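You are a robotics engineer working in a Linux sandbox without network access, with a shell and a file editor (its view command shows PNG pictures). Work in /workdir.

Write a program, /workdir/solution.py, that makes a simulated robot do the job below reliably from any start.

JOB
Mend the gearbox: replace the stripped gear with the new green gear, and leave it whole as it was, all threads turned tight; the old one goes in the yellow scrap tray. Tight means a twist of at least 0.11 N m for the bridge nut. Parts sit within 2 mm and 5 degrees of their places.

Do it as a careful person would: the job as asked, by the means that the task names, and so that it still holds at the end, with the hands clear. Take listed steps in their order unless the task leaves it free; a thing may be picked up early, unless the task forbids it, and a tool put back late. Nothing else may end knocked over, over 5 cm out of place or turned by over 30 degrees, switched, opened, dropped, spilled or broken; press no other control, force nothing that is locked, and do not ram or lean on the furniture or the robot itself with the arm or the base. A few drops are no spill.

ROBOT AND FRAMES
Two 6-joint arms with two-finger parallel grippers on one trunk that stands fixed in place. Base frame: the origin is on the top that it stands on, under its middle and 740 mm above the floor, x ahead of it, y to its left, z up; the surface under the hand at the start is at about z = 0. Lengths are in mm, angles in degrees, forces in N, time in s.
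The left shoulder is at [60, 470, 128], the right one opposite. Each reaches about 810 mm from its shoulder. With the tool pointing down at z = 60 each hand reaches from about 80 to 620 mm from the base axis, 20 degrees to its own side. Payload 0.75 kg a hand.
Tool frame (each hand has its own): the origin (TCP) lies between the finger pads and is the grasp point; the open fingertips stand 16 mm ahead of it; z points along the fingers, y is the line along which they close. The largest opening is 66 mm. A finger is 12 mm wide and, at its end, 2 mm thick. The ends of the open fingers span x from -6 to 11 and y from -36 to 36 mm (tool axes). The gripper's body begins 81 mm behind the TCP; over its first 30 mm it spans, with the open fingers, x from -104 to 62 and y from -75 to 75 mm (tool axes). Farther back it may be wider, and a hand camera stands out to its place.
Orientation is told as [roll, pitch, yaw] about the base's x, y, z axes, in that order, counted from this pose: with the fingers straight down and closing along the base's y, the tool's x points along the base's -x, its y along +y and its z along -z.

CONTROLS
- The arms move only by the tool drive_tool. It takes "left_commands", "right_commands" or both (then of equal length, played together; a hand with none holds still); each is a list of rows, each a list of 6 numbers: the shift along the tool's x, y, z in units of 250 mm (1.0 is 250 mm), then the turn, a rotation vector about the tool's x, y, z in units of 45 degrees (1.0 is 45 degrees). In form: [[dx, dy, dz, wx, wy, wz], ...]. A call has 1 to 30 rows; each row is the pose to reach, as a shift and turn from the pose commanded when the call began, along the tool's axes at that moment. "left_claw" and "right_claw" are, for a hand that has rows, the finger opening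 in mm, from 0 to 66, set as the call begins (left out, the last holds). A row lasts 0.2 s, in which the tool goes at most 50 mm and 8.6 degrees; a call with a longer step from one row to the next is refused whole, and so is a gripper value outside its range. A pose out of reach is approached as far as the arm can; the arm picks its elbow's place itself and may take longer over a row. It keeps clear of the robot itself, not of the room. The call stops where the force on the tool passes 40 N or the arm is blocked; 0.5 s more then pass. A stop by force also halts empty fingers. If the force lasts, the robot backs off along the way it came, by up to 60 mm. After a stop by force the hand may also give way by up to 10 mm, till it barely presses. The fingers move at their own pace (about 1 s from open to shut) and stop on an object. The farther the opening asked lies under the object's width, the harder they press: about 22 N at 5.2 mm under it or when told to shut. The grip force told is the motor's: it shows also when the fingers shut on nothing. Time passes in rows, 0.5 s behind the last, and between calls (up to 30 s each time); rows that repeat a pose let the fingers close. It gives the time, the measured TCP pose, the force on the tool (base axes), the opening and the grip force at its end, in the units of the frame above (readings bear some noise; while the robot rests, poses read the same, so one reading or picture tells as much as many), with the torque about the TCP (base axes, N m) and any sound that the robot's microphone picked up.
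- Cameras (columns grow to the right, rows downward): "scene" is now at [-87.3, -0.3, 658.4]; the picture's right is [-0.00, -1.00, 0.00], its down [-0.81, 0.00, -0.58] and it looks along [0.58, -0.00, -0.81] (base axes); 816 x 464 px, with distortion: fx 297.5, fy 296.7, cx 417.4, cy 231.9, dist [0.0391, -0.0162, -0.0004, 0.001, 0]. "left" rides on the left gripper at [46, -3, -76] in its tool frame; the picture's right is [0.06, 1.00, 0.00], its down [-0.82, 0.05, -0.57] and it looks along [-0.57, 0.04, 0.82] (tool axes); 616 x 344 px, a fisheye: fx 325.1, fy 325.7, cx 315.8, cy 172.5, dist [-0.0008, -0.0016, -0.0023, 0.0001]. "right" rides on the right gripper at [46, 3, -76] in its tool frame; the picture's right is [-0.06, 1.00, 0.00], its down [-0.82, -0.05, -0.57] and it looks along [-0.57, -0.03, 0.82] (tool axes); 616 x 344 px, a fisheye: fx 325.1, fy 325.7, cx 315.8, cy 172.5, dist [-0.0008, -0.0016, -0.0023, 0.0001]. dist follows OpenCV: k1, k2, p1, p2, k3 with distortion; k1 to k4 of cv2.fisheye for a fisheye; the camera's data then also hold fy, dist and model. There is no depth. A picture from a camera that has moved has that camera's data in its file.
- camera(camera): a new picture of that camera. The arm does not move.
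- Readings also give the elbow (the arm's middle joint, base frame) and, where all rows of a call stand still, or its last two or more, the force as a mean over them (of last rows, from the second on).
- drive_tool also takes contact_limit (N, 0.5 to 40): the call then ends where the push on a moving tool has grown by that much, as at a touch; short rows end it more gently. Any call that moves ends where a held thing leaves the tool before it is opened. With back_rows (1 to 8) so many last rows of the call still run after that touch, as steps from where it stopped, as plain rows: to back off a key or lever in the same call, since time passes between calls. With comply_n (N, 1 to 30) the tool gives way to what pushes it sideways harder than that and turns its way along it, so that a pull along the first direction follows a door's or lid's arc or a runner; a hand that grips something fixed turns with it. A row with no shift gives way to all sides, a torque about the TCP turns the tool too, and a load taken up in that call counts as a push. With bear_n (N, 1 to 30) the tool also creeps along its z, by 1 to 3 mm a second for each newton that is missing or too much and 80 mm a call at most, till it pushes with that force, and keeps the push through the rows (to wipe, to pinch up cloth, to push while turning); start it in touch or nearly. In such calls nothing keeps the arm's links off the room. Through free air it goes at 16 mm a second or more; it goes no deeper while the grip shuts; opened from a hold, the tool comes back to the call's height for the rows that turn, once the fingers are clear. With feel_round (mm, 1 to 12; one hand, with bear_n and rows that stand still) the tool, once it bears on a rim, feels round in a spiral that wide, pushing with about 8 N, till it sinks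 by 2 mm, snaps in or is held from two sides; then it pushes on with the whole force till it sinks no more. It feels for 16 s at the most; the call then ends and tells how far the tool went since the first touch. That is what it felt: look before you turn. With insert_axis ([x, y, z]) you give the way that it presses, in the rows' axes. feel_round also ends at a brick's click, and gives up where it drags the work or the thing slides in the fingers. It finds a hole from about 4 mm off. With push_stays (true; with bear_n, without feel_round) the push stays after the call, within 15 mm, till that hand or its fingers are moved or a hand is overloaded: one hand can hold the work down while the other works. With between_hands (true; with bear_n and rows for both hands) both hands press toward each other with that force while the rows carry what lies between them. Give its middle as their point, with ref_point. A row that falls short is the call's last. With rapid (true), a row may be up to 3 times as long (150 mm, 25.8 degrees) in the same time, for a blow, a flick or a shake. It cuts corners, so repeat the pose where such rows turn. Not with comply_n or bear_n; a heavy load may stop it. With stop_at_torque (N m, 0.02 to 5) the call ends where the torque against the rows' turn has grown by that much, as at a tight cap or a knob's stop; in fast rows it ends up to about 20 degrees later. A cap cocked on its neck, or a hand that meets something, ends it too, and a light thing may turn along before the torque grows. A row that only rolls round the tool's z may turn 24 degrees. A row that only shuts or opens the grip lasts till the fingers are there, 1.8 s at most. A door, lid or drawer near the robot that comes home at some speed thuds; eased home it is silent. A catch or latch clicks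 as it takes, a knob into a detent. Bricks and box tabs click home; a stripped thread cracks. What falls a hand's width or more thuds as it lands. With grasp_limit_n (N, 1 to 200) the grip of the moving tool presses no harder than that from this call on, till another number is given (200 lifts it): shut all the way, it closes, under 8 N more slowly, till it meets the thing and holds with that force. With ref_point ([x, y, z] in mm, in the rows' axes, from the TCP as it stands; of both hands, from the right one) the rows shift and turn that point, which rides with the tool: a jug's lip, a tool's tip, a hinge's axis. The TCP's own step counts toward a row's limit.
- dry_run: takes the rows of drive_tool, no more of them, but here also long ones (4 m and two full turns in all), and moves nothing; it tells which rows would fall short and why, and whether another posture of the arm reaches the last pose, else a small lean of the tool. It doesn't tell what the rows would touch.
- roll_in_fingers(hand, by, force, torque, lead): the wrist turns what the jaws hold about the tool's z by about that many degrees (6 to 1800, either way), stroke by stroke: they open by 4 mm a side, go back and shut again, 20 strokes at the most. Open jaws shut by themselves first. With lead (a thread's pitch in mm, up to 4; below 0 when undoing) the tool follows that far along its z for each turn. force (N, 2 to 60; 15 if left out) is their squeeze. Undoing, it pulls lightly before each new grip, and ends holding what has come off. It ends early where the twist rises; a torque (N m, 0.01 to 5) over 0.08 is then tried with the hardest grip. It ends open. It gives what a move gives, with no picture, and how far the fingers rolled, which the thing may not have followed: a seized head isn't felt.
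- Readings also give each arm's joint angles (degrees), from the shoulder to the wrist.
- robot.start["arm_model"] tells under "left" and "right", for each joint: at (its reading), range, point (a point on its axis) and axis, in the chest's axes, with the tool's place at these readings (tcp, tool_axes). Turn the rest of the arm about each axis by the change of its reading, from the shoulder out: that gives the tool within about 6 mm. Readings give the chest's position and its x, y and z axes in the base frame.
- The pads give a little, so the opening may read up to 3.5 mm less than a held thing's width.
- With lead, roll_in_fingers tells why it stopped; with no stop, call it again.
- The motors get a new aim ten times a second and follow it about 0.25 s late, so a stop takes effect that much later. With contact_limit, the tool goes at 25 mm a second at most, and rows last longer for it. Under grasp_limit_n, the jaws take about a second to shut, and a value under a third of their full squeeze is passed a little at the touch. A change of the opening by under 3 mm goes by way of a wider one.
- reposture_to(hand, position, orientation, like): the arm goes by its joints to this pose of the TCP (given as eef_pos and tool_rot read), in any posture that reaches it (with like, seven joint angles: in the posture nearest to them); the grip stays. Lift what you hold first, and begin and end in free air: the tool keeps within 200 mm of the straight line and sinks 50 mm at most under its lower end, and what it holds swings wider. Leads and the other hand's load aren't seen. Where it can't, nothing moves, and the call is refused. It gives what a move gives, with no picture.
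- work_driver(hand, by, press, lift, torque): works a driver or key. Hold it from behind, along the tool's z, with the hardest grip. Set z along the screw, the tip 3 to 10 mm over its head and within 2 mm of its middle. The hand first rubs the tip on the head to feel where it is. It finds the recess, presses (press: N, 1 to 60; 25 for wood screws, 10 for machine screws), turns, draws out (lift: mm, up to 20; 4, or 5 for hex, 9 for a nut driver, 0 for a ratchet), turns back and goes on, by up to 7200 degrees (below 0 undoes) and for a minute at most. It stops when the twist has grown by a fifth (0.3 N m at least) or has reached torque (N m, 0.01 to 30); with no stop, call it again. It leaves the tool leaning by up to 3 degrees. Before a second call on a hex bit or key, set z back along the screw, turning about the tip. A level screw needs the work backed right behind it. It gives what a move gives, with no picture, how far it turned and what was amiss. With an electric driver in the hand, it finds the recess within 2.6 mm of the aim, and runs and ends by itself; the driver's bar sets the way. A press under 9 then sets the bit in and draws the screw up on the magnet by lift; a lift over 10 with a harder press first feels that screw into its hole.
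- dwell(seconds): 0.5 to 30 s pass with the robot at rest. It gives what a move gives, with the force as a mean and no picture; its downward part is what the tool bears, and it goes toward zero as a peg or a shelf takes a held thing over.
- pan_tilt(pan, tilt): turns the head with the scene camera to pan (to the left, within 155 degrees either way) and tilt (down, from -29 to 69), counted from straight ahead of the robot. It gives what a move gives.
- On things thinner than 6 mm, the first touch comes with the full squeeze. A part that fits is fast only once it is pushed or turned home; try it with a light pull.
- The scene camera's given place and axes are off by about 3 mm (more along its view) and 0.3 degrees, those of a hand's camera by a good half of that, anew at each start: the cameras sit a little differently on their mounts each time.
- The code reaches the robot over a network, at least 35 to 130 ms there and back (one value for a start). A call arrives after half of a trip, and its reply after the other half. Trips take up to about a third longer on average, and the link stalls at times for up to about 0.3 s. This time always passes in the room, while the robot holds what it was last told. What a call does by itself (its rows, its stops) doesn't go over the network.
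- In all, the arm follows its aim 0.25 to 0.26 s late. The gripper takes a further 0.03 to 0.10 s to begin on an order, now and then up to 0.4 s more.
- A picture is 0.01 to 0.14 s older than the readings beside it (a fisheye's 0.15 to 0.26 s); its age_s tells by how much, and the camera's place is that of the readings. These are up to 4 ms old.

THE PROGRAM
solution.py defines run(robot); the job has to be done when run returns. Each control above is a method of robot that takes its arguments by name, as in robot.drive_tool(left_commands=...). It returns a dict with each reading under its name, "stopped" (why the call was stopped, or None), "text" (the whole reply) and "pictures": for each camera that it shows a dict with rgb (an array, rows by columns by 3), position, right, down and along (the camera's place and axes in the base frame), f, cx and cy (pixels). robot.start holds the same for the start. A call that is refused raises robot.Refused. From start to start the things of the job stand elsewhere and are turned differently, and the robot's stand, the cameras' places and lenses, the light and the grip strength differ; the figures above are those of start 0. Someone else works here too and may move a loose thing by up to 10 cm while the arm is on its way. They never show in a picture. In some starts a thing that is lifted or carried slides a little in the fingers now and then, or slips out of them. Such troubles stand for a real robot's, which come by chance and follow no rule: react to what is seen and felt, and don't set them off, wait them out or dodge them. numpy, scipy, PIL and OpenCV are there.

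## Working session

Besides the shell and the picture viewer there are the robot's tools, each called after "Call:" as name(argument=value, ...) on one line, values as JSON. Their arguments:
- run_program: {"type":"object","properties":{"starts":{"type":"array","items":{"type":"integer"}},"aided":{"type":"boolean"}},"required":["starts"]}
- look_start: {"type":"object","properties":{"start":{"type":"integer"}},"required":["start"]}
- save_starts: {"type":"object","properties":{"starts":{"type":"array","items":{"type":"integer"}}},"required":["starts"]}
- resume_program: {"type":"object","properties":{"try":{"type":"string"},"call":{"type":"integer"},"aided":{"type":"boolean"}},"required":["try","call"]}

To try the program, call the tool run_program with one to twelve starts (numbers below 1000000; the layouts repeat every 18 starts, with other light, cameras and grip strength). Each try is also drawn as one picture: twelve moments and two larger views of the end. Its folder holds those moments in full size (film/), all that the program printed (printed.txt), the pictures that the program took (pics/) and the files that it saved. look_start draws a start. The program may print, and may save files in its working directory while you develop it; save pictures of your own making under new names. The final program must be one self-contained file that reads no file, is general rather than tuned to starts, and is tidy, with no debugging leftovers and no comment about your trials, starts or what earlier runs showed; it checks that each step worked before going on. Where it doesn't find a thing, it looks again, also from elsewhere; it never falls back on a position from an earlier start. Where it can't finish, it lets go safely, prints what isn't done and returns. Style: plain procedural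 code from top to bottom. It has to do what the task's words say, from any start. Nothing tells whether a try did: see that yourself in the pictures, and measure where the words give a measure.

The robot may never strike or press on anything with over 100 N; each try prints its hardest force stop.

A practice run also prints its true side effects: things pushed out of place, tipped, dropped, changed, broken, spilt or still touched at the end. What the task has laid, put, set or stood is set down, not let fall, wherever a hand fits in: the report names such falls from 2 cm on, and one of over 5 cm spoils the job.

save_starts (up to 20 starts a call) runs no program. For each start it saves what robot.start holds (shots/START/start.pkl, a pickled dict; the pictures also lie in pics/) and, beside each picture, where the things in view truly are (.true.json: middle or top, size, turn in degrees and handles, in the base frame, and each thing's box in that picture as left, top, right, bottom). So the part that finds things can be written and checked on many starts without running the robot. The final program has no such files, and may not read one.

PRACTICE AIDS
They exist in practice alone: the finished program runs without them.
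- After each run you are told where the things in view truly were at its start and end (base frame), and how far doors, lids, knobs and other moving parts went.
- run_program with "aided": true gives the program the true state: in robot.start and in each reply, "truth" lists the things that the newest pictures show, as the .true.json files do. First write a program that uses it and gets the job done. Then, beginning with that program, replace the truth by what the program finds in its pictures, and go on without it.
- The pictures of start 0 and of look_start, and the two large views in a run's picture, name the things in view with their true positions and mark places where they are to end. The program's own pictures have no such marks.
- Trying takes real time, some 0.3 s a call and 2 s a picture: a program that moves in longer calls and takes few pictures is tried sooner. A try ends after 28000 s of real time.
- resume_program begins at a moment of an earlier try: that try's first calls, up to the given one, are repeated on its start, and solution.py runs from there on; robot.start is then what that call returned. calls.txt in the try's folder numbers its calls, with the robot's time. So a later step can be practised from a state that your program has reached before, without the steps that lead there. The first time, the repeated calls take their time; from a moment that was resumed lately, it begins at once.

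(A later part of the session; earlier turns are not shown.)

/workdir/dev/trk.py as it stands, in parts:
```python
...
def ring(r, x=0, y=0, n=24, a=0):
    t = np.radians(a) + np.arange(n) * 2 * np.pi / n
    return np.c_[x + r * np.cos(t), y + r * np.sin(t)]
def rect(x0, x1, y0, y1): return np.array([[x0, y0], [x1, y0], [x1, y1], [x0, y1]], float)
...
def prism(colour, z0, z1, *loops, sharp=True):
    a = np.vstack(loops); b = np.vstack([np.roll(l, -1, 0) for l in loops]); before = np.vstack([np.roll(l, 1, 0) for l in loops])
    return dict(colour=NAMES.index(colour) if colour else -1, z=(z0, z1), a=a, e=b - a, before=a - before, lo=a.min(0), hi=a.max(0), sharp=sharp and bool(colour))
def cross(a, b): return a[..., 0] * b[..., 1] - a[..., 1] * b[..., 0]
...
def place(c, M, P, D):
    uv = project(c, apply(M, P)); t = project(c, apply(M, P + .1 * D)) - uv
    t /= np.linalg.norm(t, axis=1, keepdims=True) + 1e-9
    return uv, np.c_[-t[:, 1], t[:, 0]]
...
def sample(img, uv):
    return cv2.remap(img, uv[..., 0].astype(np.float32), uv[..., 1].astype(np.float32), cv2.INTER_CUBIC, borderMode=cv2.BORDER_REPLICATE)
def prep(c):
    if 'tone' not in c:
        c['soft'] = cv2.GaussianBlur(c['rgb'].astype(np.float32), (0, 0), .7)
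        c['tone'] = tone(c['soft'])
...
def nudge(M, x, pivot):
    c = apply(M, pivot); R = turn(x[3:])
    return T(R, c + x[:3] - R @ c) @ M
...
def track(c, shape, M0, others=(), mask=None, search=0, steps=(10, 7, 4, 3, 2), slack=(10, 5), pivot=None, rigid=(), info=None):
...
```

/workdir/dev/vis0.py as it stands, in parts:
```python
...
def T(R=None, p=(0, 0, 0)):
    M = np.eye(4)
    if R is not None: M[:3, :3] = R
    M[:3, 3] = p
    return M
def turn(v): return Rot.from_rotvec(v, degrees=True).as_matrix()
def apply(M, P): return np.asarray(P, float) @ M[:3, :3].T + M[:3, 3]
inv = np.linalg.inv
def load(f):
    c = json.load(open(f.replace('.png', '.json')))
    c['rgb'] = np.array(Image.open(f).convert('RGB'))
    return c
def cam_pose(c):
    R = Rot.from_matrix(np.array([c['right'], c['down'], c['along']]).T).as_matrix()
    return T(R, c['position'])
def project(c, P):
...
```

View /workdir/pics/m.png

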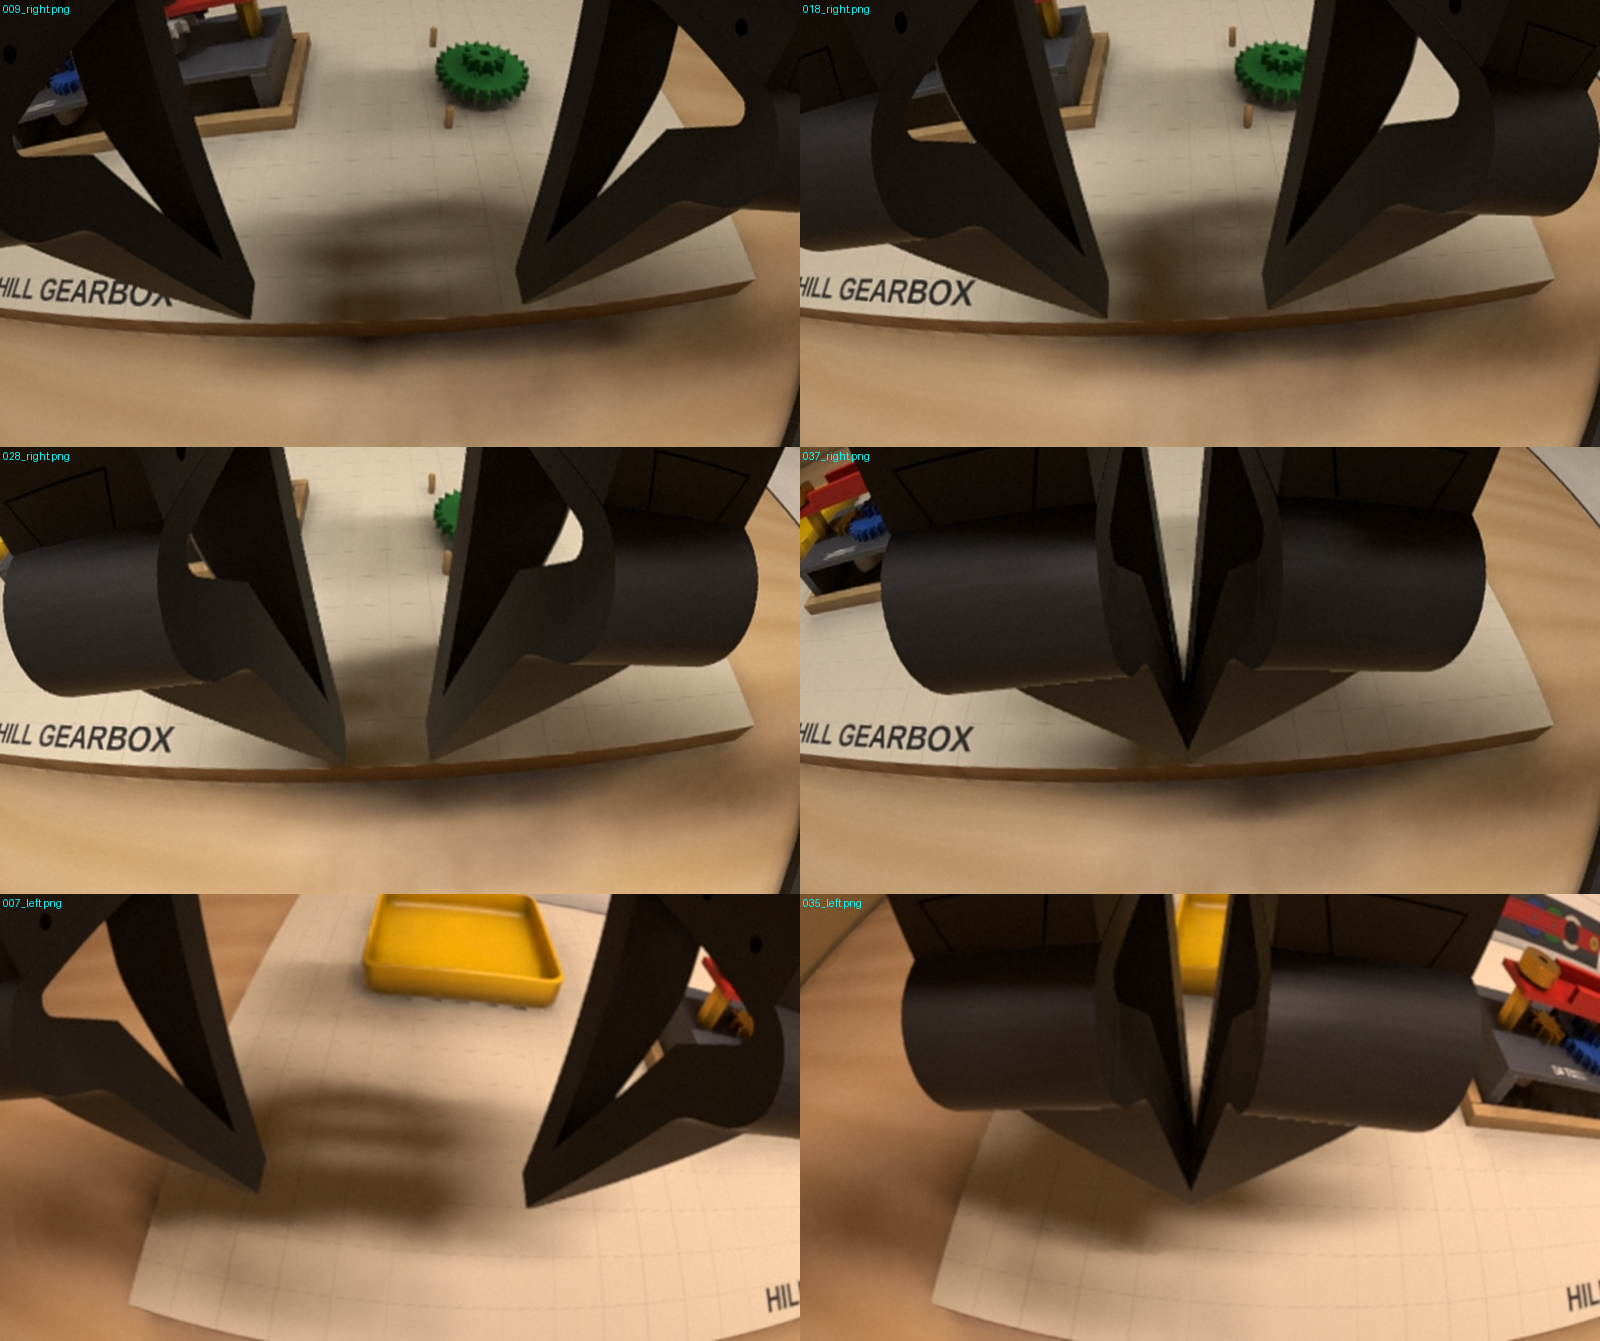

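```bash
cd /workdir; cat > dev/kin.py <<'EOF'
from vis0 import *
DOWN = np.diag([-1., 1., -1.])
USED = [0, 1, 3, 4, 5, 6]
def rot_of(rpy): return Rot.from_euler('xyz', rpy, degrees=True).as_matrix() @ DOWN
def rpy_of(R): return Rot.from_matrix(R @ DOWN).as_euler('xyz', degrees=True)
def rotvec(R): return Rot.from_matrix(R).as_rotvec(degrees=True)
def gap(A, B): return np.r_[B[:3, 3] - A[:3, 3], rotvec(B[:3, :3] @ A[:3, :3].T)]
def chain(start, hand):
    m = start['arm_model'][hand]; chest = T(np.array(start['chest axes']).T, start['chest position'])
    axis = np.array(m['axis'])[USED] @ chest[:3, :3].T
    return dict(at=np.array(m['at'])[USED], range=np.array(m['range'])[USED], point=apply(chest, np.array(m['point'])[USED]),
                axis=axis / np.linalg.norm(axis, axis=1, keepdims=True), tool=chest @ T(Rot.from_matrix(np.array(m['tool_axes']).T).as_matrix(), m['tcp']))
def forward(m, q):
    M = np.eye(4); axes, points = [], []
    for a, p, d in zip(m['axis'], m['point'], q - m['at']):
        axes.append(M[:3, :3] @ a); points.append(apply(M, p))
        R = turn(a * d); M = M @ T(R, p - R @ p)
    M = M @ m['tool']; axes = np.array(axes)
    return M, np.vstack([np.radians(np.cross(axes, M[:3, 3] - np.array(points))).T, axes.T])
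def joints(m, goal, q):
    w = np.array([1, 1, 1, 3, 3, 3.])
    for i in range(60):
        M, J = forward(m, q); e = gap(M, goal) * w; J = J * w[:, None]
        if np.abs(e).max() < .002: break
        d = np.linalg.solve(J.T @ J + .001 * np.eye(6), J.T @ e)
        q = np.clip(q + d / max(1, np.abs(d).max() / 15), *m['range'].T)
    return q, np.abs(e).max()
EOF
cat > dev/t2.py <<'EOF'
from kin import *
import pickle,re
st=pickle.load(open('/workdir/shots/1/start.pkl','rb')); m=chain(st,'right')
rows=[]
for l in open('/workdir/runs/004_start1/printed.txt'):
    if ' cmd ' in l:
        g=[np.array(x.replace(',',' ').split(),float) for x in re.findall(r'\[([^\]]*)\]',l)]; rows.append(g)
q=rows[0][4][USED]; p0=forward(m,q)[0][:3,3]-rows[0][1]
E=[];Q=[];TAU=[]
for g in rows:
    qc,_=joints(m,T(DOWN,p0+g[0]),q); qm,_=joints(m,T(rot_of(g[2]),p0+g[1]),q)
    E.append(qc-qm); Q.append(qm); J=forward(m,qm)[1]; TAU.append(np.degrees(J[:3].T@g[3])/1000)
E=np.array(E);Q=np.array(Q);TAU=np.array(TAU)
print(np.abs(Q-np.array([g[4][USED] for g in rows])).max(0)); print(forward(m,q)[1])
W=np.full((1200,1500,3),255,'uint8')
for j in range(6):
    for A,col in ((Q[:,j]-Q[:,j].mean(),(0,0,255)),(Q[:,j]+E[:,j]-(Q[:,j]+E[:,j]).mean(),(0,160,0)),(E[:,j]-E[:,j].mean(),(255,0,0))):
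        pts=np.c_[np.arange(len(A))*20+20,200*j+100-A*60].astype(np.int32); cv2.polylines(W,[pts],False,col,1)
        for p in pts: cv2.circle(W,tuple(p.tolist()),2,col,-1)
    for k in (-1,-.5,0,.5,1): cv2.line(W,(0,int(200*j+100-k*60)),(1500,int(200*j+100-k*60)),(210,210,210))
    print(j,np.percentile(E[:,j],[3,10,50,90,97]))
Image.fromarray(W).save('/workdir/pics/m.png')
EOF
cd dev; python3 t2.py
```

```text
[0.11 0.1  0.2  0.09 0.24 0.1 ]
[[-7.43  0.13 -2.01 -2.87 -1.97  0.  ]
 [ 5.09  0.18 -2.93  1.97 -2.87 -0.  ]
 [ 0.   -9.01 -5.24  0.   -0.   -0.  ]
 [ 0.   -0.82 -0.82  0.57 -0.82 -0.  ]
 [ 0.    0.57  0.57  0.82  0.57  0.  ]
 [ 1.    0.    0.   -0.01  0.   -1.  ]]
0 [-0.17 -0.1   0.32  0.48  0.54]
1 [-1.98 -1.85 -0.6  -0.33 -0.17]
2 [-0.01  0.23  0.84  1.49  1.69]
3 [-0.22 -0.21 -0.16 -0.12 -0.08]
4 [-0.4  -0.31 -0.09  0.06  0.19]
5 [-0.06  0.01  0.43  0.57  0.65]
```

View /workdir/pics/m.png

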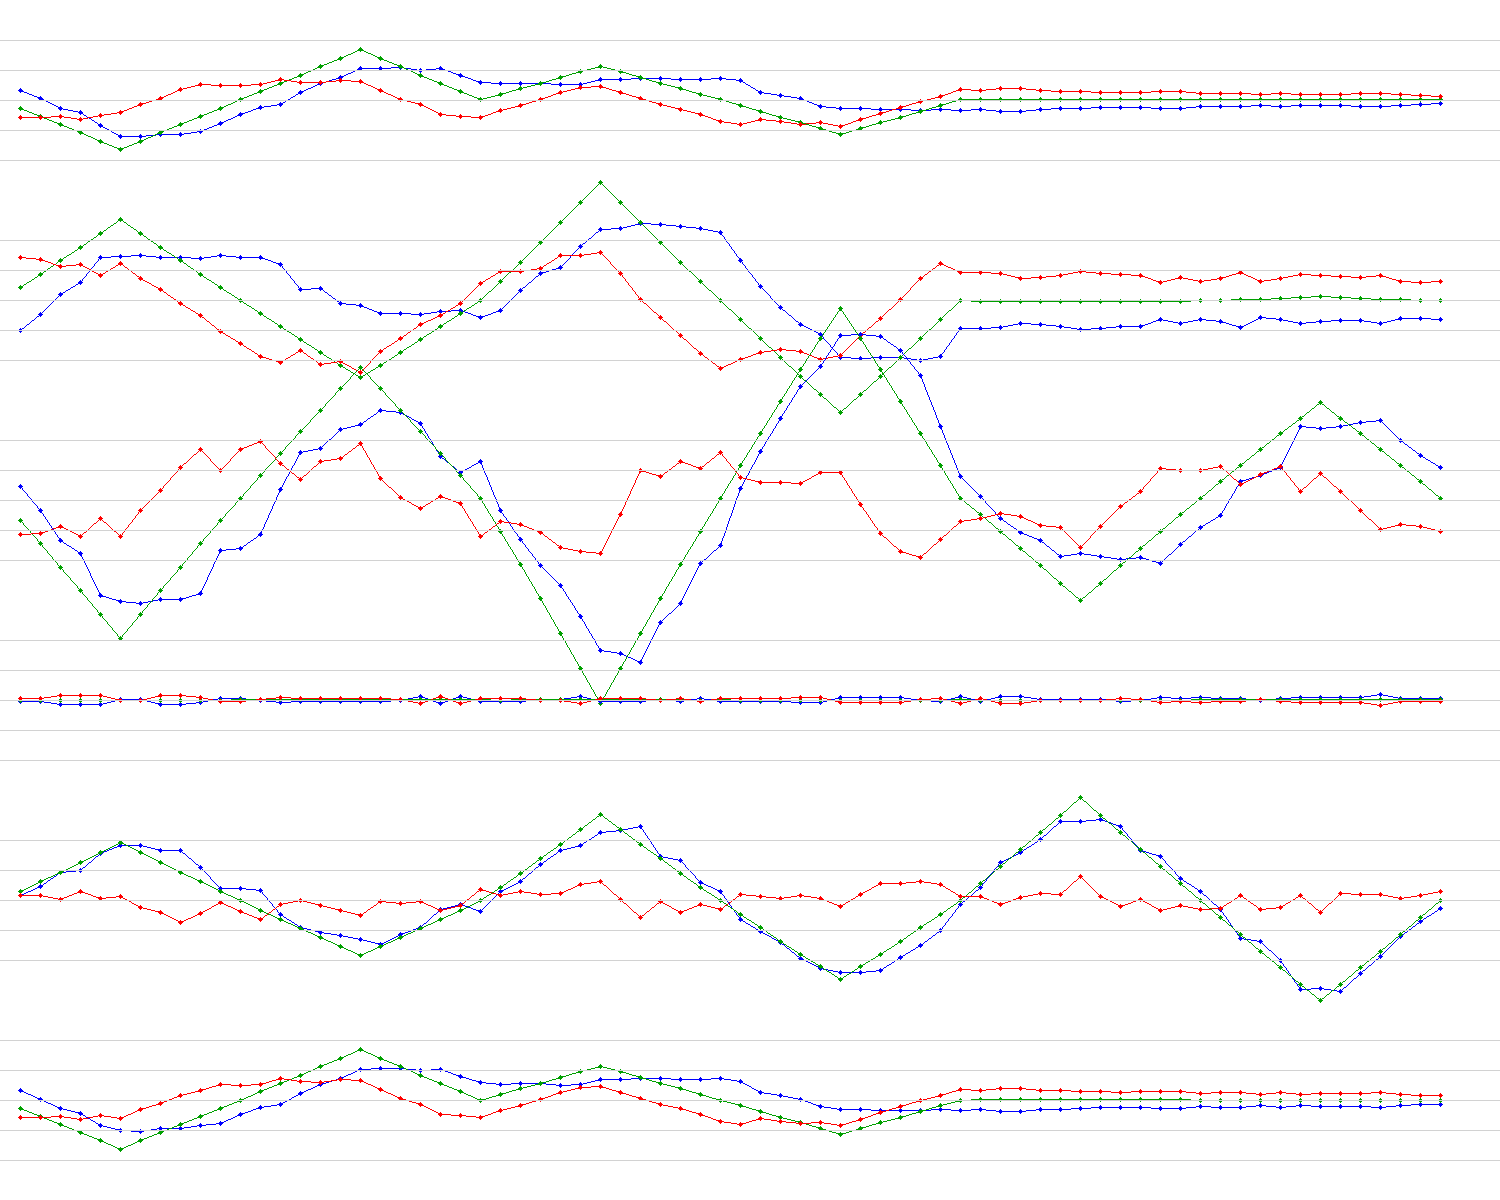

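```bash
cd /workdir; cat > dev/mk.sh <<'EOF'
#!/bin/bash
# concatenate modules into solution.py, dropping the local imports
cd /workdir/dev; cat "$@" | grep -vE '^from (vis0|kin|trk|mdl|arm) import' > ../solution.py
EOF
chmod +x dev/mk.sh; cat > dev/e3.py <<'EOF'
import pickle
def run(robot):
    st=robot.start; rng=np.random.default_rng(1); log=[]
    for h,p,yaw in (('right',[330,-60,160],0),('left',[260,80,160],0)):
        m=chain(st,h); r=st
        read=lambda r: T(rot_of(r[h+'_tool_rot']),r[h+'_eef_pos'])
        cmd=read(r)
        def go(path,**k):
            nonlocal cmd,r
            rows=[]
            for M in path:
                D=inv(cmd)@M; rows.append(list(np.r_[D[:3,3]/250,rotvec(D[:3,:3])/45]))
            r=robot.drive_tool(**{h+'_commands':rows},**k); cmd=path[-1]
            log.append((h,[M.copy() for M in path],{a:b for a,b in r.items() if a!='pictures'}))
        def line(G):
            g=gap(cmd,G); n=int(max(np.linalg.norm(g[:3])/30,np.linalg.norm(g[3:])/7))+1
            go([T(turn(g[3:]*(i+1)/n)@cmd[:3,:3],cmd[:3,3]+g[:3]*(i+1)/n) for i in range(n)])
        G=T(rot_of([0,0,yaw]),p); line(G)
        q0,_=joints(m,G,np.array(r[h+'_joint angles'])[USED])
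        for i in range(30):
            q=q0+rng.uniform(-1,1,6)*[1.2,1.8,2,1.5,1.2,1.5]
            M=forward(m,q)[0]; go([M]*3)
        for i in range(10):
            q=q0+rng.uniform(-1,1,6)*[1.2,1.8,2,1.5,1.2,1.5]
            d=np.array([.3,.8,-.65,.3,.15,.3])
            go([forward(m,q+d*a)[0] for a in (1.6,1.6,-1.4,-1.4,1.2,1.2,-1,-1,.8,.8,-.6,-.6,.4,.4,0,0,0)])
        line(read(st))
    pickle.dump((log,{a:b for a,b in st.items() if a!='pictures'}),open('log.pkl','wb'))
EOF
dev/mk.sh vis0.py kin.py e3.py
```

```text
(no output)
```

Call:
run_program(starts=[1,2,23])

```text
start 1: the program ran to its end; ended at 158 s after 84 calls; force stops 0; side effects: none; picture: runs/005_start1/film.png
truly, at the start (base frame, mm): blue gear middle [350.0, -13.0, 62.0], turned -90.0 degrees; green gear middle [336.0, -252.0, 30.0], turned -56.0 degrees; white gear middle [350.0, -81.0, 77.0], turned -90.0 degrees; bearing bridge middle [350.0, -40.0, 88.0], turned -90.0 degrees; bridge nut middle [350.0, 50.0, 91.0], turned -90.0 degrees; bridge nut middle [350.0, -130.0, 91.0], turned -90.0 degrees; output pulley middle [350.0, -81.0, 99.0], turned -90.0 degrees; stripped gear middle [350.0, -47.0, 66.0], turned -90.0 degrees; yellow scrap tray top [435.0, 175.0, 22.0], turned -90.0 degrees; motor pinion middle [350.0, 22.0, 59.0], turned to 0.0 degrees (shut 0.0, open 360.0); gearbox frame middle [350.0, -40.0, 56.0], turned -90.0 degrees; yellow scrap tray middle [435.0, 175.0, 29.0], turned -90.0 degrees; cream project board middle [365.0, -40.0, 16.0], turned -90.0 degrees; gearbox leaflet middle [635.0, -40.0, 133.0], turned -90.0 degrees
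truly, at the end (base frame, mm): blue gear middle [350.0, -13.0, 62.0], turned -90.0 degrees; green gear middle [336.0, -252.0, 30.0], turned -56.0 degrees; white gear middle [350.0, -81.0, 77.0], turned -90.0 degrees; bearing bridge middle [350.0, -40.0, 88.0], turned -90.0 degrees; bridge nut middle [350.0, 50.0, 91.0], turned -90.0 degrees; bridge nut middle [350.0, -130.0, 91.0], turned -90.0 degrees; output pulley middle [350.0, -81.0, 99.0], turned -90.0 degrees; stripped gear middle [350.0, -47.0, 66.0], turned -90.0 degrees; yellow scrap tray top [435.0, 175.0, 22.0], turned -90.0 degrees; motor pinion middle [350.0, 22.0, 59.0], turned to 0.0 degrees (shut 0.0, open 360.0); gearbox frame middle [350.0, -40.0, 56.0], turned -90.0 degrees; yellow scrap tray middle [435.0, 175.0, 29.0], turned -90.0 degrees; cream project board middle [365.0, -40.0, 16.0], turned -90.0 degrees; gearbox leaflet middle [635.0, -40.0, 133.0], turned -90.0 degrees
truly, parts that move: motor pinion turns from 0 (shut) to 360 (open) degrees: 0 at the start, 0 to 0 on the way, 0 at the end

start 2: the program ran to its end; ended at 162 s after 84 calls; force stops 0; side effects: none; picture: runs/005_start2/film.png
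truly, at the start (base frame, mm): blue gear middle [350.0, -13.0, 62.0], turned -90.0 degrees; green gear middle [374.0, -196.0, 30.0], turned -151.0 degrees; white gear middle [350.0, -81.0, 77.0], turned -90.0 degrees; bearing bridge middle [350.0, -40.0, 88.0], turned -90.0 degrees; bridge nut middle [350.0, 50.0, 91.0], turned -90.0 degrees; bridge nut middle [350.0, -130.0, 91.0], turned -90.0 degrees; output pulley middle [350.0, -81.0, 99.0], turned -90.0 degrees; stripped gear middle [350.0, -47.0, 66.0], turned -90.0 degrees; yellow scrap tray top [435.0, 175.0, 22.0], turned -90.0 degrees; motor pinion middle [350.0, 22.0, 59.0], turned to 0.0 degrees (shut 0.0, open 360.0); gearbox frame middle [350.0, -40.0, 56.0], turned -90.0 degrees; yellow scrap tray middle [435.0, 175.0, 29.0], turned -90.0 degrees; cream project board middle [365.0, -40.0, 16.0], turned -90.0 degrees; gearbox leaflet middle [641.0, -52.0, 133.0], turned -90.0 degrees
truly, at the end (base frame, mm): blue gear middle [350.0, -13.0, 62.0], turned -90.0 degrees; green gear middle [374.0, -196.0, 30.0], turned -151.0 degrees; white gear middle [350.0, -81.0, 77.0], turned -90.0 degrees; bearing bridge middle [350.0, -40.0, 88.0], turned -90.0 degrees; bridge nut middle [350.0, 50.0, 91.0], turned -90.0 degrees; bridge nut middle [350.0, -130.0, 91.0], turned -90.0 degrees; output pulley middle [350.0, -81.0, 99.0], turned -90.0 degrees; stripped gear middle [350.0, -47.0, 66.0], turned -90.0 degrees; yellow scrap tray top [435.0, 175.0, 22.0], turned -90.0 degrees; motor pinion middle [350.0, 22.0, 59.0], turned to 0.0 degrees (shut 0.0, open 360.0); gearbox frame middle [350.0, -40.0, 56.0], turned -90.0 degrees; yellow scrap tray middle [435.0, 175.0, 29.0], turned -90.0 degrees; cream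 project board middle [365.0, -40.0, 16.0], turned -90.0 degrees; gearbox leaflet middle [641.0, -52.0, 133.0], turned -90.0 degrees
truly, parts that move: motor pinion turns from 0 (shut) to 360 (open) degrees: 0 at the start, 0 to 0 on the way, 0 at the end

start 23: the program ran to its end; ended at 156 s after 84 calls; force stops 0; side effects: none; picture: runs/005_start23/film.png
truly, at the start (base frame, mm): blue gear middle [250.0, -13.0, 62.0], turned -90.0 degrees; green gear middle [304.0, -261.0, 30.0], turned 135.0 degrees; white gear middle [250.0, -82.0, 77.0], turned -90.0 degrees; bearing bridge middle [250.0, -40.0, 88.0], turned -90.0 degrees; bridge nut middle [250.0, 50.0, 91.0], turned -90.0 degrees; bridge nut middle [250.0, -130.0, 91.0], turned -90.0 degrees; output pulley middle [250.0, -82.0, 99.0], turned -90.0 degrees; stripped gear middle [250.0, -47.0, 66.0], turned -90.0 degrees; yellow scrap tray top [335.0, 175.0, 22.0], turned -90.0 degrees; gearbox frame middle [250.0, -40.0, 56.0], turned -90.0 degrees; motor pinion middle [250.0, 22.0, 59.0], turned to 0.0 degrees (shut 0.0, open 360.0); cream project board middle [265.0, -40.0, 16.0], turned -90.0 degrees; yellow scrap tray middle [335.0, 175.0, 29.0], turned -90.0 degrees; gearbox leaflet middle [542.0, -57.0, 133.0], turned -91.0 degrees
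truly, at the end (base frame, mm): blue gear middle [250.0, -13.0, 62.0], turned -90.0 degrees; green gear middle [304.0, -261.0, 30.0], turned 135.0 degrees; white gear middle [250.0, -82.0, 77.0], turned -90.0 degrees; bearing bridge middle [250.0, -40.0, 88.0], turned -90.0 degrees; bridge nut middle [250.0, 50.0, 91.0], turned -90.0 degrees; bridge nut middle [250.0, -130.0, 91.0], turned -90.0 degrees; output pulley middle [250.0, -82.0, 99.0], turned -90.0 degrees; stripped gear middle [250.0, -47.0, 66.0], turned -90.0 degrees; yellow scrap tray top [335.0, 175.0, 22.0], turned -90.0 degrees; gearbox frame middle [250.0, -40.0, 56.0], turned -90.0 degrees; motor pinion middle [250.0, 22.0, 59.0], turned to 0.0 degrees (shut 0.0, open 360.0); cream project board middle [265.0, -40.0, 16.0], turned -90.0 degrees; yellow scrap tray middle [335.0, 175.0, 29.0], turned -90.0 degrees; gearbox leaflet middle [542.0, -57.0, 133.0], turned -91.0 degrees
truly, parts that move: motor pinion turns from 0 (shut) to 360 (open) degrees: 0 at the start, 0 to 0 on the way, 0 at the end
```

```bash
cd /workdir; ls runs/005_start1; cat > dev/t3.py <<'EOF'
from kin import *
import pickle
for s in (1,2,23):
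    log,st=pickle.load(open(f'/workdir/runs/005_start{s}/log.pkl','rb'))
    for h in ('right','left'):
        m=chain(st,h); L=[l for l in log if l[0]==h][:-1]
        QC,Q,TAU=[],[],[]
        for _,path,r in L:
            q=np.array(r[h+'_joint angles'])[USED]
            QC.append(joints(m,path[-1],q)[0]); Q.append(joints(m,T(rot_of(r[h+'_tool_rot']),r[h+'_eef_pos']),q)[0])
            J=forward(m,q)[1]; TAU.append(np.degrees(J[:3].T@r[h+'_ft_force'])/1000+J[3:].T@r[h+'_moment'])
        QC,Q,TAU=map(np.array,(QC,Q,TAU)); E=QC-Q; dQ=np.diff(Q,axis=0)[:30]; e=E[1:31]; tau=TAU[1:31]
        up=[e[dQ[:,j]>.3,j] for j in range(6)]; dn=[e[dQ[:,j]<-.3,j] for j in range(6)]
        print(s,h,'half',np.array([(u.mean()-d.mean())/2 for u,d in zip(up,dn)]),'mid',np.array([(u.mean()+d.mean())/2 for u,d in zip(up,dn)]),'sd',np.array([(u.std()+d.std())/2 for u,d in zip(up,dn)]))
        k=[np.polyfit(tau[:,j],e[:,j],1) for j in range(6)]
        print('     deg/Nm',np.array([a[0] for a in k]),'e0',np.array([a[1] for a in k]),'res',np.array([np.std(e[:,j]-np.polyval(k[j],tau[:,j])) for j in range(6)]))
        P=np.array([gap(p[-1],T(rot_of(r[h+'_tool_rot']),r[h+'_eef_pos'])) for _,p,r in L[31:]])
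        print('     dither mean',E[31:].mean(0),'sd',E[31:].std(0),'cart sd',P.std(0), 'dt',L[5][2]['time_s']-L[4][2]['time_s'],L[35][2]['time_s']-L[34][2]['time_s'])
EOF
cd dev; python3 t3.py
```

```text
calls.txt
film
film.png
log.pkl
pics
printed.txt
solution.py
1 right half [0.16 0.69 0.35 0.1  0.04 0.17] mid [-0.01 -0.39  0.25  0.11 -0.2  -0.01] sd [0.14 0.21 0.32 0.12 0.21 0.16]
     deg/Nm [-0.2  -0.44 -0.22 -0.21 -0.08 -3.61] e0 [-0.03 -0.34  0.15  0.12 -0.2  -0.04] res [0.21 0.6  0.43 0.16 0.23 0.14]
     dither mean [-0.04 -0.46  0.2   0.04 -0.16 -0.04] sd [0.06 0.19 0.3  0.07 0.24 0.1 ] cart sd [0.52 0.79 0.85 0.13 0.08 0.09] dt 1.2000000000000002 4.0
1 left half [0.21 0.58 0.37 0.12 0.13 0.36] mid [-0.16 -0.15 -0.22  0.23  0.17 -0.15] sd [0.12 0.17 0.24 0.11 0.2  0.1 ]
     deg/Nm [-0.24 -0.28 -0.3  -0.55 -0.08 -4.54] e0 [-0.15 -0.24 -0.25  0.22  0.21 -0.12] res [0.25 0.52 0.3  0.17 0.23 0.19]
     dither mean [-0.11 -0.19 -0.08  0.21  0.15 -0.17] sd [0.08 0.11 0.15 0.11 0.16 0.09] cart sd [0.66 0.72 0.88 0.11 0.11 0.09] dt 1.2000000000000028 4.0
2 right half [0.3  0.78 0.48 0.12 0.02 0.28] mid [ 0.   -0.46  0.22  0.12 -0.24 -0.06] sd [0.12 0.2  0.29 0.12 0.16 0.16]
     deg/Nm [-0.68 -0.27 -0.29  0.12 -0.02 -5.31] e0 [-0.04 -0.46  0.27  0.13 -0.24 -0.07] res [0.24 0.69 0.38 0.15 0.16 0.19]
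     dither mean [-0.04 -0.37  0.14  0.08 -0.04 -0.02] sd [0.08 0.26 0.38 0.1  0.25 0.14] cart sd [0.73 1.13 1.45 0.26 0.11 0.1 ] dt 1.2000000000000002 4.0
2 left half [0.25 0.78 0.4  0.09 0.07 0.3 ] mid [-0.06 -0.2  -0.02  0.29 -0.01 -0.08] sd [0.09 0.2  0.27 0.11 0.22 0.2 ]
     deg/Nm [-0.58 -0.32 -0.33 -0.25 -0.   -5.59] e0 [-0.06 -0.26 -0.04  0.28  0.   -0.12] res [0.19 0.63 0.28 0.13 0.23 0.23]
     dither mean [-0.04 -0.41  0.11  0.22  0.09 -0.13] sd [0.11 0.15 0.2  0.11 0.14 0.15] cart sd [0.83 0.77 0.46 0.11 0.11 0.11] dt 1.2999999999999972 4.0
23 right half [ 0.22  0.69  0.32  0.11 -0.03  0.24] mid [ 0.01 -0.2  -0.21  0.19 -0.14  0.14] sd [0.12 0.29 0.48 0.13 0.38 0.13]
     deg/Nm [-0.38 -0.36 -0.2  -0.31 -0.08 -4.51] e0 [-0.02 -0.27 -0.13  0.19 -0.12  0.05] res [0.25 0.68 0.6  0.15 0.36 0.2 ]
     dither mean [-0.01 -0.53  0.39  0.11 -0.35  0.07] sd [0.12 0.18 0.21 0.1  0.12 0.18] cart sd [1.21 0.52 0.97 0.18 0.13 0.09] dt 1.0999999999999996 3.8999999999999986
23 left half [0.25 0.58 0.43 0.1  0.04 0.26] mid [-0.03 -0.16 -0.17  0.13  0.06 -0.09] sd [0.15 0.16 0.28 0.13 0.21 0.11]
     deg/Nm [-0.13 -0.17 -0.22 -0.32 -0.1  -4.84] e0 [-0.11 -0.24 -0.16  0.12  0.04 -0.07] res [0.28 0.55 0.35 0.16 0.22 0.2 ]
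     dither mean [-0.13 -0.25 -0.18  0.1   0.13 -0.1 ] sd [0.09 0.12 0.19 0.09 0.17 0.13] cart sd [0.63 0.8  0.85 0.16 0.07 0.1 ] dt 1.2000000000000028 3.9000000000000057
```

```bash
cd /workdir; cat > dev/t4.py <<'EOF'
from trk import *
from kin import *
import pickle,glob
from scipy.optimize import least_squares
data=[]
X={}
for s in range(18):
    st=pickle.load(open(f'/workdir/shots/{s}/start.pkl','rb'))
    for h in ('left','right'):
        c=st['pictures'][h]; x=inv(T(rot_of(st[h+'_tool_rot']),st[h+'_eef_pos']))@cam_pose(c)
        X.setdefault(h,[]).append(np.r_[x[:3,3],rotvec(x[:3,:3])]); data.append(((s,h),66.,c))
for h in X: print(h,np.mean(X[h],0),np.std(X[h],0))
X={h:T(turn(np.mean(X[h],0)[3:]),np.mean(X[h],0)[:3]) for h in X}
for h in ('left','right'):
    for f,w in zip(sorted(glob.glob(f'/workdir/runs/004_start1/pics/0*_{h}.png'))[1:],(66,52,38,26,20,10)): data.append(((1,h),w,load(f)))
keys=sorted({d[0] for d in data})
# first guess from hand-picked pixels (right camera)
def px(x,y): return np.array([615-x/1.3,343-y/1.3])
c=data[-1][2]
def tri(obs):
    f=lambda P: np.concatenate([project(c,apply(inv(X['right']),P+[0,w/2,0]))-px(*o) for w,o in obs])
    return least_squares(f,np.array([0,0,0.])).x
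V=np.array([tri([(66,(0,243)),(38,(80,240)),(20,(142,243))]),tri([(66,(250,318)),(38,(308,317)),(20,(345,318))]),tri([(66,(254,283)),(38,(308,282)),(20,(345,280))]),tri([(66,(162,0)),(38,(236,0)),(20,(284,0))])])
print(V)
V[0]=[9,22,-20]
def pts(V,w):
    P,D=[],[]
    for side in (1,-1):
        U=(V+[0,w/2,0])*[1,side,1]
        for (a,b),t in zip(((0,1),(1,2),(2,3)),(np.linspace(.35,.95,12),np.linspace(.2,.8,5),np.linspace(.04,.9,20))):
            P.append(U[a]+t[:,None]*(U[b]-U[a])); D.append(np.tile(side*(U[b]-U[a])/np.linalg.norm(U[b]-U[a]),(len(t),1)))
    return np.vstack(P),np.vstack(D)
def edges(c,uv,n,reach):
    prep(c); s=np.arange(-reach-3,reach+3.1,.5); rgb=sample(c['soft'],uv[:,None]+s[:,None]*n[:,None]).clip(0,255); t=np.log(rgb.mean(-1)+12)
    g=(t[:,2:]-t[:,:-2])[:,5:-5]*SGN; j=g.argmax(1)+6; i=np.arange(len(j)); win=rgb.mean(-1)[i[:,None],j[:,None]+np.arange(-4,5)]
    f=((win-win[:,:1])/(win[:,-1:]-win[:,:1]+1e-6)).clip(0,1)
    return s[j]+(4.5-f.sum(1))*.5,g.max(1)
off={k:np.zeros(6) for k in keys}
def camM(k,o): return inv(X[k[1]]@T(turn(o[3:]),[0,0,0]))@T(None,-o[:3])
P,D=pts(V,66); uv,n=place(c,camM((1,'right'),np.zeros(6)),P,D); print(uv[[15,25]],n[[15,25]]); SGN=1 if n[25,0]*(316-uv[25,0])>0 else -1; print(SGN)
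for reach in (25,18,12,8,5,3,3):
    obs=[]
    for k,w,c in data:
        P,D=pts(V,w); uv,n=place(c,camM(k,off[k]),P,D); o,g=edges(c,uv,n,reach); obs.append((uv+o[:,None]*n,g>.12))
    def f(x):
        V=x[:12].reshape(4,3); O=x[12:].reshape(-1,6); r=[(O/[1.2,1.2,1.2,.15,.15,.15]).ravel()*.7,[V[0,2]+20,V[3,2]+40]]
        for (k,w,c),(q,ok) in zip(data,obs):
            P,D=pts(V,w); uv,n=place(c,camM(k,O[keys.index(k)]),P,D); e=((uv-q)*n).sum(1)*ok; sc=reach/5; r.append(np.sign(e)*sc*np.sqrt(np.log1p((e/sc)**2)))
        return np.concatenate(r)
    from scipy.sparse import lil_matrix
    x0=np.r_[V.ravel(),np.concatenate([off[k] for k in keys])]; sp=lil_matrix((len(f(x0)),len(x0))); nk=6*len(keys)
    sp[nk:,:12]=1
    for i in range(nk): sp[i,12+i]=1
    for i,(k,w,c) in enumerate(data): j=keys.index(k); sp[nk+2+74*i:nk+2+74*(i+1),12+6*j:18+6*j]=1
    r=least_squares(f,x0,jac_sparsity=sp,max_nfev=12,x_scale='jac'); V=r.x[:12].reshape(4,3); off=dict(zip(keys,r.x[12:].reshape(-1,6)))
    print(reach,np.median(np.abs(r.fun[nk+2:])),V.ravel())
O=np.array([off[k] for k in keys]); print('left',O[::2].mean(0),O[::2].std(0)); print('right',O[1::2].mean(0),O[1::2].std(0)); print(off[(1,'left')],off[(1,'right')])
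EOF
cd dev; time python3 t4.py
```

```text
left [ 46.42  -2.8  -75.67 -28.07 -26.4   83.62] [0.61 0.64 0.19 0.07 0.06 0.05]
right [ 46.42   2.79 -76.21 -26.86 -28.49  90.22] [0.41 0.54 0.19 0.06 0.05 0.04]
[[ 25.38  15.68 -45.25]
 [  8.62   0.68  15.13]
 [ -1.04   0.74  15.32]
 [-23.97   6.83 -46.55]]
[[420.71 115.8 ]
 [446.86 195.26]] [[-0.99 -0.1 ]
 [-0.94  0.34]]
1
25 0.16570275298385662 [ 15.37  19.25 -19.96   8.61   0.24  17.13  -3.28   1.45  20.42 -22.85   6.13 -40.28]
18 0.15993418193960296 [ 15.4   19.42 -20.02   8.59   0.3   17.12  -2.31   0.77  18.61 -22.51   6.05 -39.98]
12 0.12895818956268007 [ 15.57  18.87 -20.02   8.7    0.22  16.87  -1.57   0.24  17.1  -22.24   5.92 -39.97]
8 0.106833158280979 [ 15.64  18.6  -20.01   8.68   0.25  16.99  -1.17  -0.03  16.28 -21.93   5.76 -40.  ]
5 0.09902202007617994 [ 15.62  18.61 -20.     8.7    0.26  17.03  -1.03  -0.12  16.02 -21.94   5.76 -40.  ]
3 0.09294934059836035 [ 15.59  18.64 -20.     8.73   0.26  17.01  -1.03  -0.13  16.03 -21.93   5.76 -40.  ]
3 0.09257268126808724 [ 15.58  18.66 -20.     8.73   0.26  17.03  -1.02  -0.13  16.   -21.93   5.76 -40.  ]
left [ 0.05  0.18 -0.01  0.01  0.09  0.02] [1.06 0.95 1.19 0.04 0.06 0.07]
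right [-0.05  0.07  0.01 -0.01 -0.05  0.02] [1.37 1.02 1.72 0.04 0.05 0.08]
[ 1.65  0.41 -0.78  0.09  0.24  0.16] [ 0.31 -0.82  0.44 -0.05 -0.01  0.03]
real	0m15.065s
user	0m14.115s
sys	0m0.555s
```

```bash
cd /workdir; cat > dev/mdl.py <<'EOF'
from trk import *
PINS = (27.3, -7.1, -41.5)
def put(shape, x=0, y=0, z=0, yaw=0):
    R = turn([0, 0, yaw])[:2, :2]; out = []
    for p in shape:
        a = p['a'] @ R.T + [x, y]
        out.append({**p, 'a': a, 'e': p['e'] @ R.T, 'before': p['before'] @ R.T, 'lo': a.min(0), 'hi': a.max(0), 'z': (p['z'][0] + z, p['z'][1] + z)})
    return out
BOARD = [prism('board', 0, 18, rect(-145, 175, -340, 340), sharp=False)]
FRAME = [prism('frame', 50, 54, rect(-32, 32, -103, 103)), prism('frame', 18, 50, rect(-32, 32, -103, -97), rect(-32, 32, 97, 103)),
         prism('wood', 18, 26, rect(-39, 39, -110, 110), rect(-33, 33, -104, 104), sharp=False), prism(None, 18, 19, rect(-33, 33, -104, 104))]
for y in (-90, 90): FRAME += [prism('brass', 54, 81, ring(5.5, 0, y, 6), sharp=False)]
NUT = [prism('brass', 0, 3, ring(5), sharp=False), prism('brass', 3, 12, ring(10), ring(2.6, n=12))]
BRIDGE = [prism('red', 0, 4, rect(-13, 13, -102, 102)), prism('red', 4, 14, rect(-13, -10, -18, 68), rect(10, 13, -18, 68))]
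PULLEY = [prism('black', 0, 13, ring(15))]
BLUE = [prism(None, 0, 8, ring(26)), prism(None, 8, 16, ring(12))]
GEAR = [prism(None, 8, 16, ring(26)), prism(None, 16, 24, ring(12))]
WHITE = [prism(None, 16, 24, ring(26)), prism('white', 24, 46, ring(5))]
SEATS = {'blue': (BLUE, PINS[0], 54), 'old': (GEAR, PINS[1], 54), 'new': (GEAR, PINS[1], 54), 'white': (WHITE, PINS[2], 54), 'bridge': (BRIDGE, 0, 81),
         'left nut': (NUT, 90, 85), 'right nut': (NUT, -90, 85), 'pulley': (PULLEY, PINS[2], 92)}
def gearbox(fitted):
    return FRAME + [p for n in fitted for p in put(SEATS[n][0], 0, *SEATS[n][1:])]
FINGER = np.array([[15.6, 18.65, -20], [8.73, .26, 17], [-1.02, -.13, 16], [-21.93, 5.76, -40]])
def finger_mask(c, mount, width):
    mask = np.zeros(c['rgb'].shape[:2], np.uint8)
    rim = np.vstack([[[25, 150, -47], [25, 15, -47], [21, 26, -42]], FINGER[1:], [[-29, 8, -58], [-29, 150, -58]]])
    rim = np.vstack([np.linspace(a, b, 8) for a, b in zip(rim, np.roll(rim, -1, 0))])
    for side in (1, -1):
        uv = project(c, apply(inv(mount), (rim + [0, width / 2, 0]) * [1, side, 1]))
        cv2.fillPoly(mask, [np.rint(uv).astype(np.int32)], 1)
    return cv2.dilate(mask, np.ones((9, 9))) > 0
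def fit_mount(c, mount, width):
    prep(c); P, D = [], []
    for side in (1, -1):
        U = (FINGER + [0, width / 2, 0]) * [1, side, 1]
        for a, b, t in zip(U, U[1:], (np.linspace(.35, .95, 12), np.linspace(.2, .8, 5), np.linspace(.04, .9, 20))):
            P.append(a + t[:, None] * (b - a)); D.append(np.tile(side * (b - a) / np.linalg.norm(b - a), (len(t), 1)))
    P, D = np.vstack(P), np.vstack(D); M = inv(mount); moved = np.zeros(6); prior = 1 / np.array([1.5, 1.5, 1.5, .1, .1, .1])
    grey = c['soft'].mean(-1)
    for reach in (25, 18, 12, 8, 5, 3, 3):
        uv, n = place(c, M, P, D); s = np.arange(-reach - 3, reach + 3.1, .5)
        v = sample(grey, uv[:, None] + s[:, None] * n[:, None]).clip(0, 255); t = np.log(v + 12)
        g = (t[:, 2:] - t[:, :-2])[:, 5:-5]; j = g.argmax(1) + 6
        win = v[np.arange(len(j))[:, None], j[:, None] + np.arange(-4, 5)]
        off = s[j] + (4.5 - ((win - win[:, :1]) / (win[:, -1:] - win[:, :1] + 1e-6)).clip(0, 1).sum(1)) * .5
        pivot = inv(M)[:3, 3]
        J = np.stack([((project(c, apply(nudge(M, e * .01, pivot), P)) - uv) * n).sum(1) / .01 for e in np.eye(6)], 1); x = np.zeros(6)
        for scale in reach * np.array([1, .5, .3, .2, .15]):
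            w = (g.max(1) > .12) / (1 + ((off - J @ x) / scale) ** 2) ** 2
            x = np.linalg.solve(J.T @ (w[:, None] * J) + np.diag(prior ** 2), J.T @ (w * off) - prior ** 2 * moved)
        moved += x; M = nudge(M, x, pivot)
    return inv(M), np.mean(np.abs(off - J @ x) < .7)
EOF
cat > dev/arm.py <<'EOF'
from kin import *
from mdl import *
from types import SimpleNamespace
import pickle
S = SimpleNamespace()
PLAY = np.array([.22, .68, .38, .1, .05, .25])
def begin(robot):
    S.robot = robot; S.now = dict(robot.start); S.arm = {}; S.log = []
    for hand in ('left', 'right'):
        c = robot.start['pictures'][hand]
        mount, q = fit_mount(c, inv(read(hand)) @ cam_pose(c), S.now[hand + '_grip_width'])
        print(hand, 'mount', mount[:3, 3], q)
        S.arm[hand] = SimpleNamespace(chain=chain(robot.start, hand), lag=np.zeros(6), mount=mount, shift=np.zeros(3), twist=np.eye(3))
def hear(reply):
    S.now.update(reply); return reply
def read(hand): return T(rot_of(S.now[hand + '_tool_rot']), S.now[hand + '_eef_pos'])
def angles(hand): return np.array(S.now[hand + '_joint angles'])[USED]
def tool(hand):
    a, M = S.arm[hand], read(hand)
    return T(a.twist @ M[:3, :3], M[:3, 3] + a.shift)
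def as_read(hand, M):
    a = S.arm[hand]
    return T(a.twist.T @ M[:3, :3], M[:3, 3] - a.shift)
def shifted(M, d): return T(turn(d[3:]) @ M[:3, :3], M[:3, 3] + d[:3])
def drive(hand, steps, claw=None, **more):
    R = read(hand)[:3, :3]
    more[hand + '_commands'] = [(np.r_[R.T @ d[:3] / 250, R.T @ d[3:] / 45]).tolist() for d in np.array(steps, float)]
    if claw is not None: more[hand + '_claw'] = float(claw)
    return hear(S.robot.drive_tool(**more))
def move(hand, goal, pace=30, hold=1, claw=None, **more):
    a = S.arm[hand]; M = read(hand); g = gap(M, as_read(hand, goal)); q = angles(hand)
    n = min(28, int(max(np.linalg.norm(g[:3]) / pace, np.linalg.norm(g[3:]) / 6.5)) + 1)
    base = forward(a.chain, q)[0]; J0 = forward(a.chain, q)[1]; lag = a.lag.copy(); steps = []
    for i in range(1, n + 1):
        q1 = joints(a.chain, shifted(base, g * i / n), q)[0]; J = forward(a.chain, q1)[1]
        lag = np.clip(lag + (q1 - q) * PLAY / .06, -PLAY, PLAY); q = q1
        steps.append(gap(M, shifted(shifted(M, g * i / n), J @ lag - J0 @ a.lag)))
    reply = drive(hand, steps + steps[-1:] * hold, claw, **more)
    a.lag = np.clip(lag + np.linalg.lstsq(J, gap(read(hand), as_read(hand, goal)), rcond=1e-3)[0], -PLAY, PLAY)
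    return reply
def settle(hand, goal, near=.5, tries=5, **more):
    for i in range(tries):
        g = gap(tool(hand), goal)
        if np.linalg.norm(g / [1, 1, 2, 1.2, 1.2, 1.2]) < near: break
        move(hand, goal, **more)
    return gap(tool(hand), goal)
def grip(hand, width, **more): return drive(hand, [np.zeros(6)] * 2, width, **more)
def picture(hand):
    c = S.robot.camera(camera=hand)['pictures'][hand]
    c['mask'] = finger_mask(c, S.arm[hand].mount, S.now[hand + '_grip_width'])
    return c
def eye(hand): return tool(hand) @ S.arm[hand].mount
def show(hand, tag):
    r = S.now; M = tool(hand)
    print('%-14s t=%.0f' % (tag, r['time_s']), apply(inv(S.box), M[:3, 3]).round(1), rpy_of(M[:3, :3]).round(1), 'F', r[hand + '_ft_force'], 'Mz', r[hand + '_moment'][2], 'w', r[hand + '_grip_width'], r[hand + '_finger_force'], r['stopped'] or '')
def sight(hand, search=0, tag=''):
    c = picture(hand); a = S.arm[hand]; info = {}
    M, share, count = track(c, gearbox(S.fitted), inv(eye(hand)) @ S.box, mask=c['mask'], search=search, rigid=[(BOARD, np.eye(4))], info=info, slack=(10, 5) if search else (2, .7))
    true = S.box @ inv(M) @ inv(a.mount); R = read(hand)
    S.log.append(dict(hand=hand, tag=tag, c={k: v for k, v in c.items() if k not in ('tone', 'soft', 'mask')}, M=M, read=R, width=S.now[hand + '_grip_width'], mount=a.mount, fitted=list(S.fitted), box=S.box))
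    if share > .5 and count > 40:
        a.twist, a.shift = true[:3, :3] @ R[:3, :3].T, true[:3, 3] - R[:3, 3]
    print('  sight', tag, '%.2f %d' % (share, count), a.shift, rotvec(a.twist))
def at(x, y, z, yaw, frame=None): return (S.box if frame is None else frame) @ T(rot_of([0, 0, yaw]), [x, y, z])
def extra(r): return [l for l in r['text'].split('\n') if not l.startswith(('left', 'right', 'chest', 'head', 'time'))]
EOF
cat > dev/e4.py <<'EOF'
def run(robot):
    begin(robot)
    tr=lambda n: [(t['centre'],t['yaw'],t['tilt']) for t in robot.camera(camera=h)['truth'] if t['name']==n]
    S.box=T(None,[350,-40,0]); S.fitted=[n for n in SEATS if n!='new']
    h='right'
    try:
        move('left',at(-50,260,220,0))
        move(h,at(0,-70,190,90)); sight(h,40)
        move(h,at(0,PINS[2],135,90),claw=44); print(settle(h,at(0,PINS[2],135,90))); sight(h)
        print(settle(h,at(0,PINS[2]+2,106,90),pace=10)); sight(h); print(settle(h,at(0,PINS[2]+2,106,90)))
        grip(h,0); show(h,'grip'); sight(h)
        for z in (109,112,116,120,125,135):
            r=move(h,at(0,PINS[2]+2,z,90)); show(h,'lift'); print(extra(r))
        S.fitted.remove('pulley'); sight(h,tag='pulley held'); print(tr('output pulley'),tr('white gear'))
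        move(h,at(-80,-130,135,90)); move(h,at(-80,-130,45,90)); r=move(h,at(-80,-130,25,90),contact_limit=5); show(h,'down'); print(extra(r))
        grip(h,45); move(h,at(-80,-130,60,90));  print(tr('output pulley')); move(h,at(-80,-130,140,90))
        move(h,at(0,PINS[2],125,90),claw=66); sight(h,tag='hub')
        move(h,at(0,-90,125,90),claw=32); settle(h,at(0,-90,125,90)); sight(h)
        print(settle(h,at(0,-90,103,90),pace=10)); sight(h); print(settle(h,at(0,-90,103,90))); show(h,'at nut')
        r=hear(robot.roll_in_fingers(hand=h,by=-720,lead=-1.0,force=30)); show(h,'rolled'); print(r['text']); print(tr('bridge nut'))
    finally:
        pickle.dump(S.log,open('log.pkl','wb'))
EOF
dev/mk.sh vis0.py kin.py trk.py mdl.py arm.py e4.py
```

```text
(no output)
```

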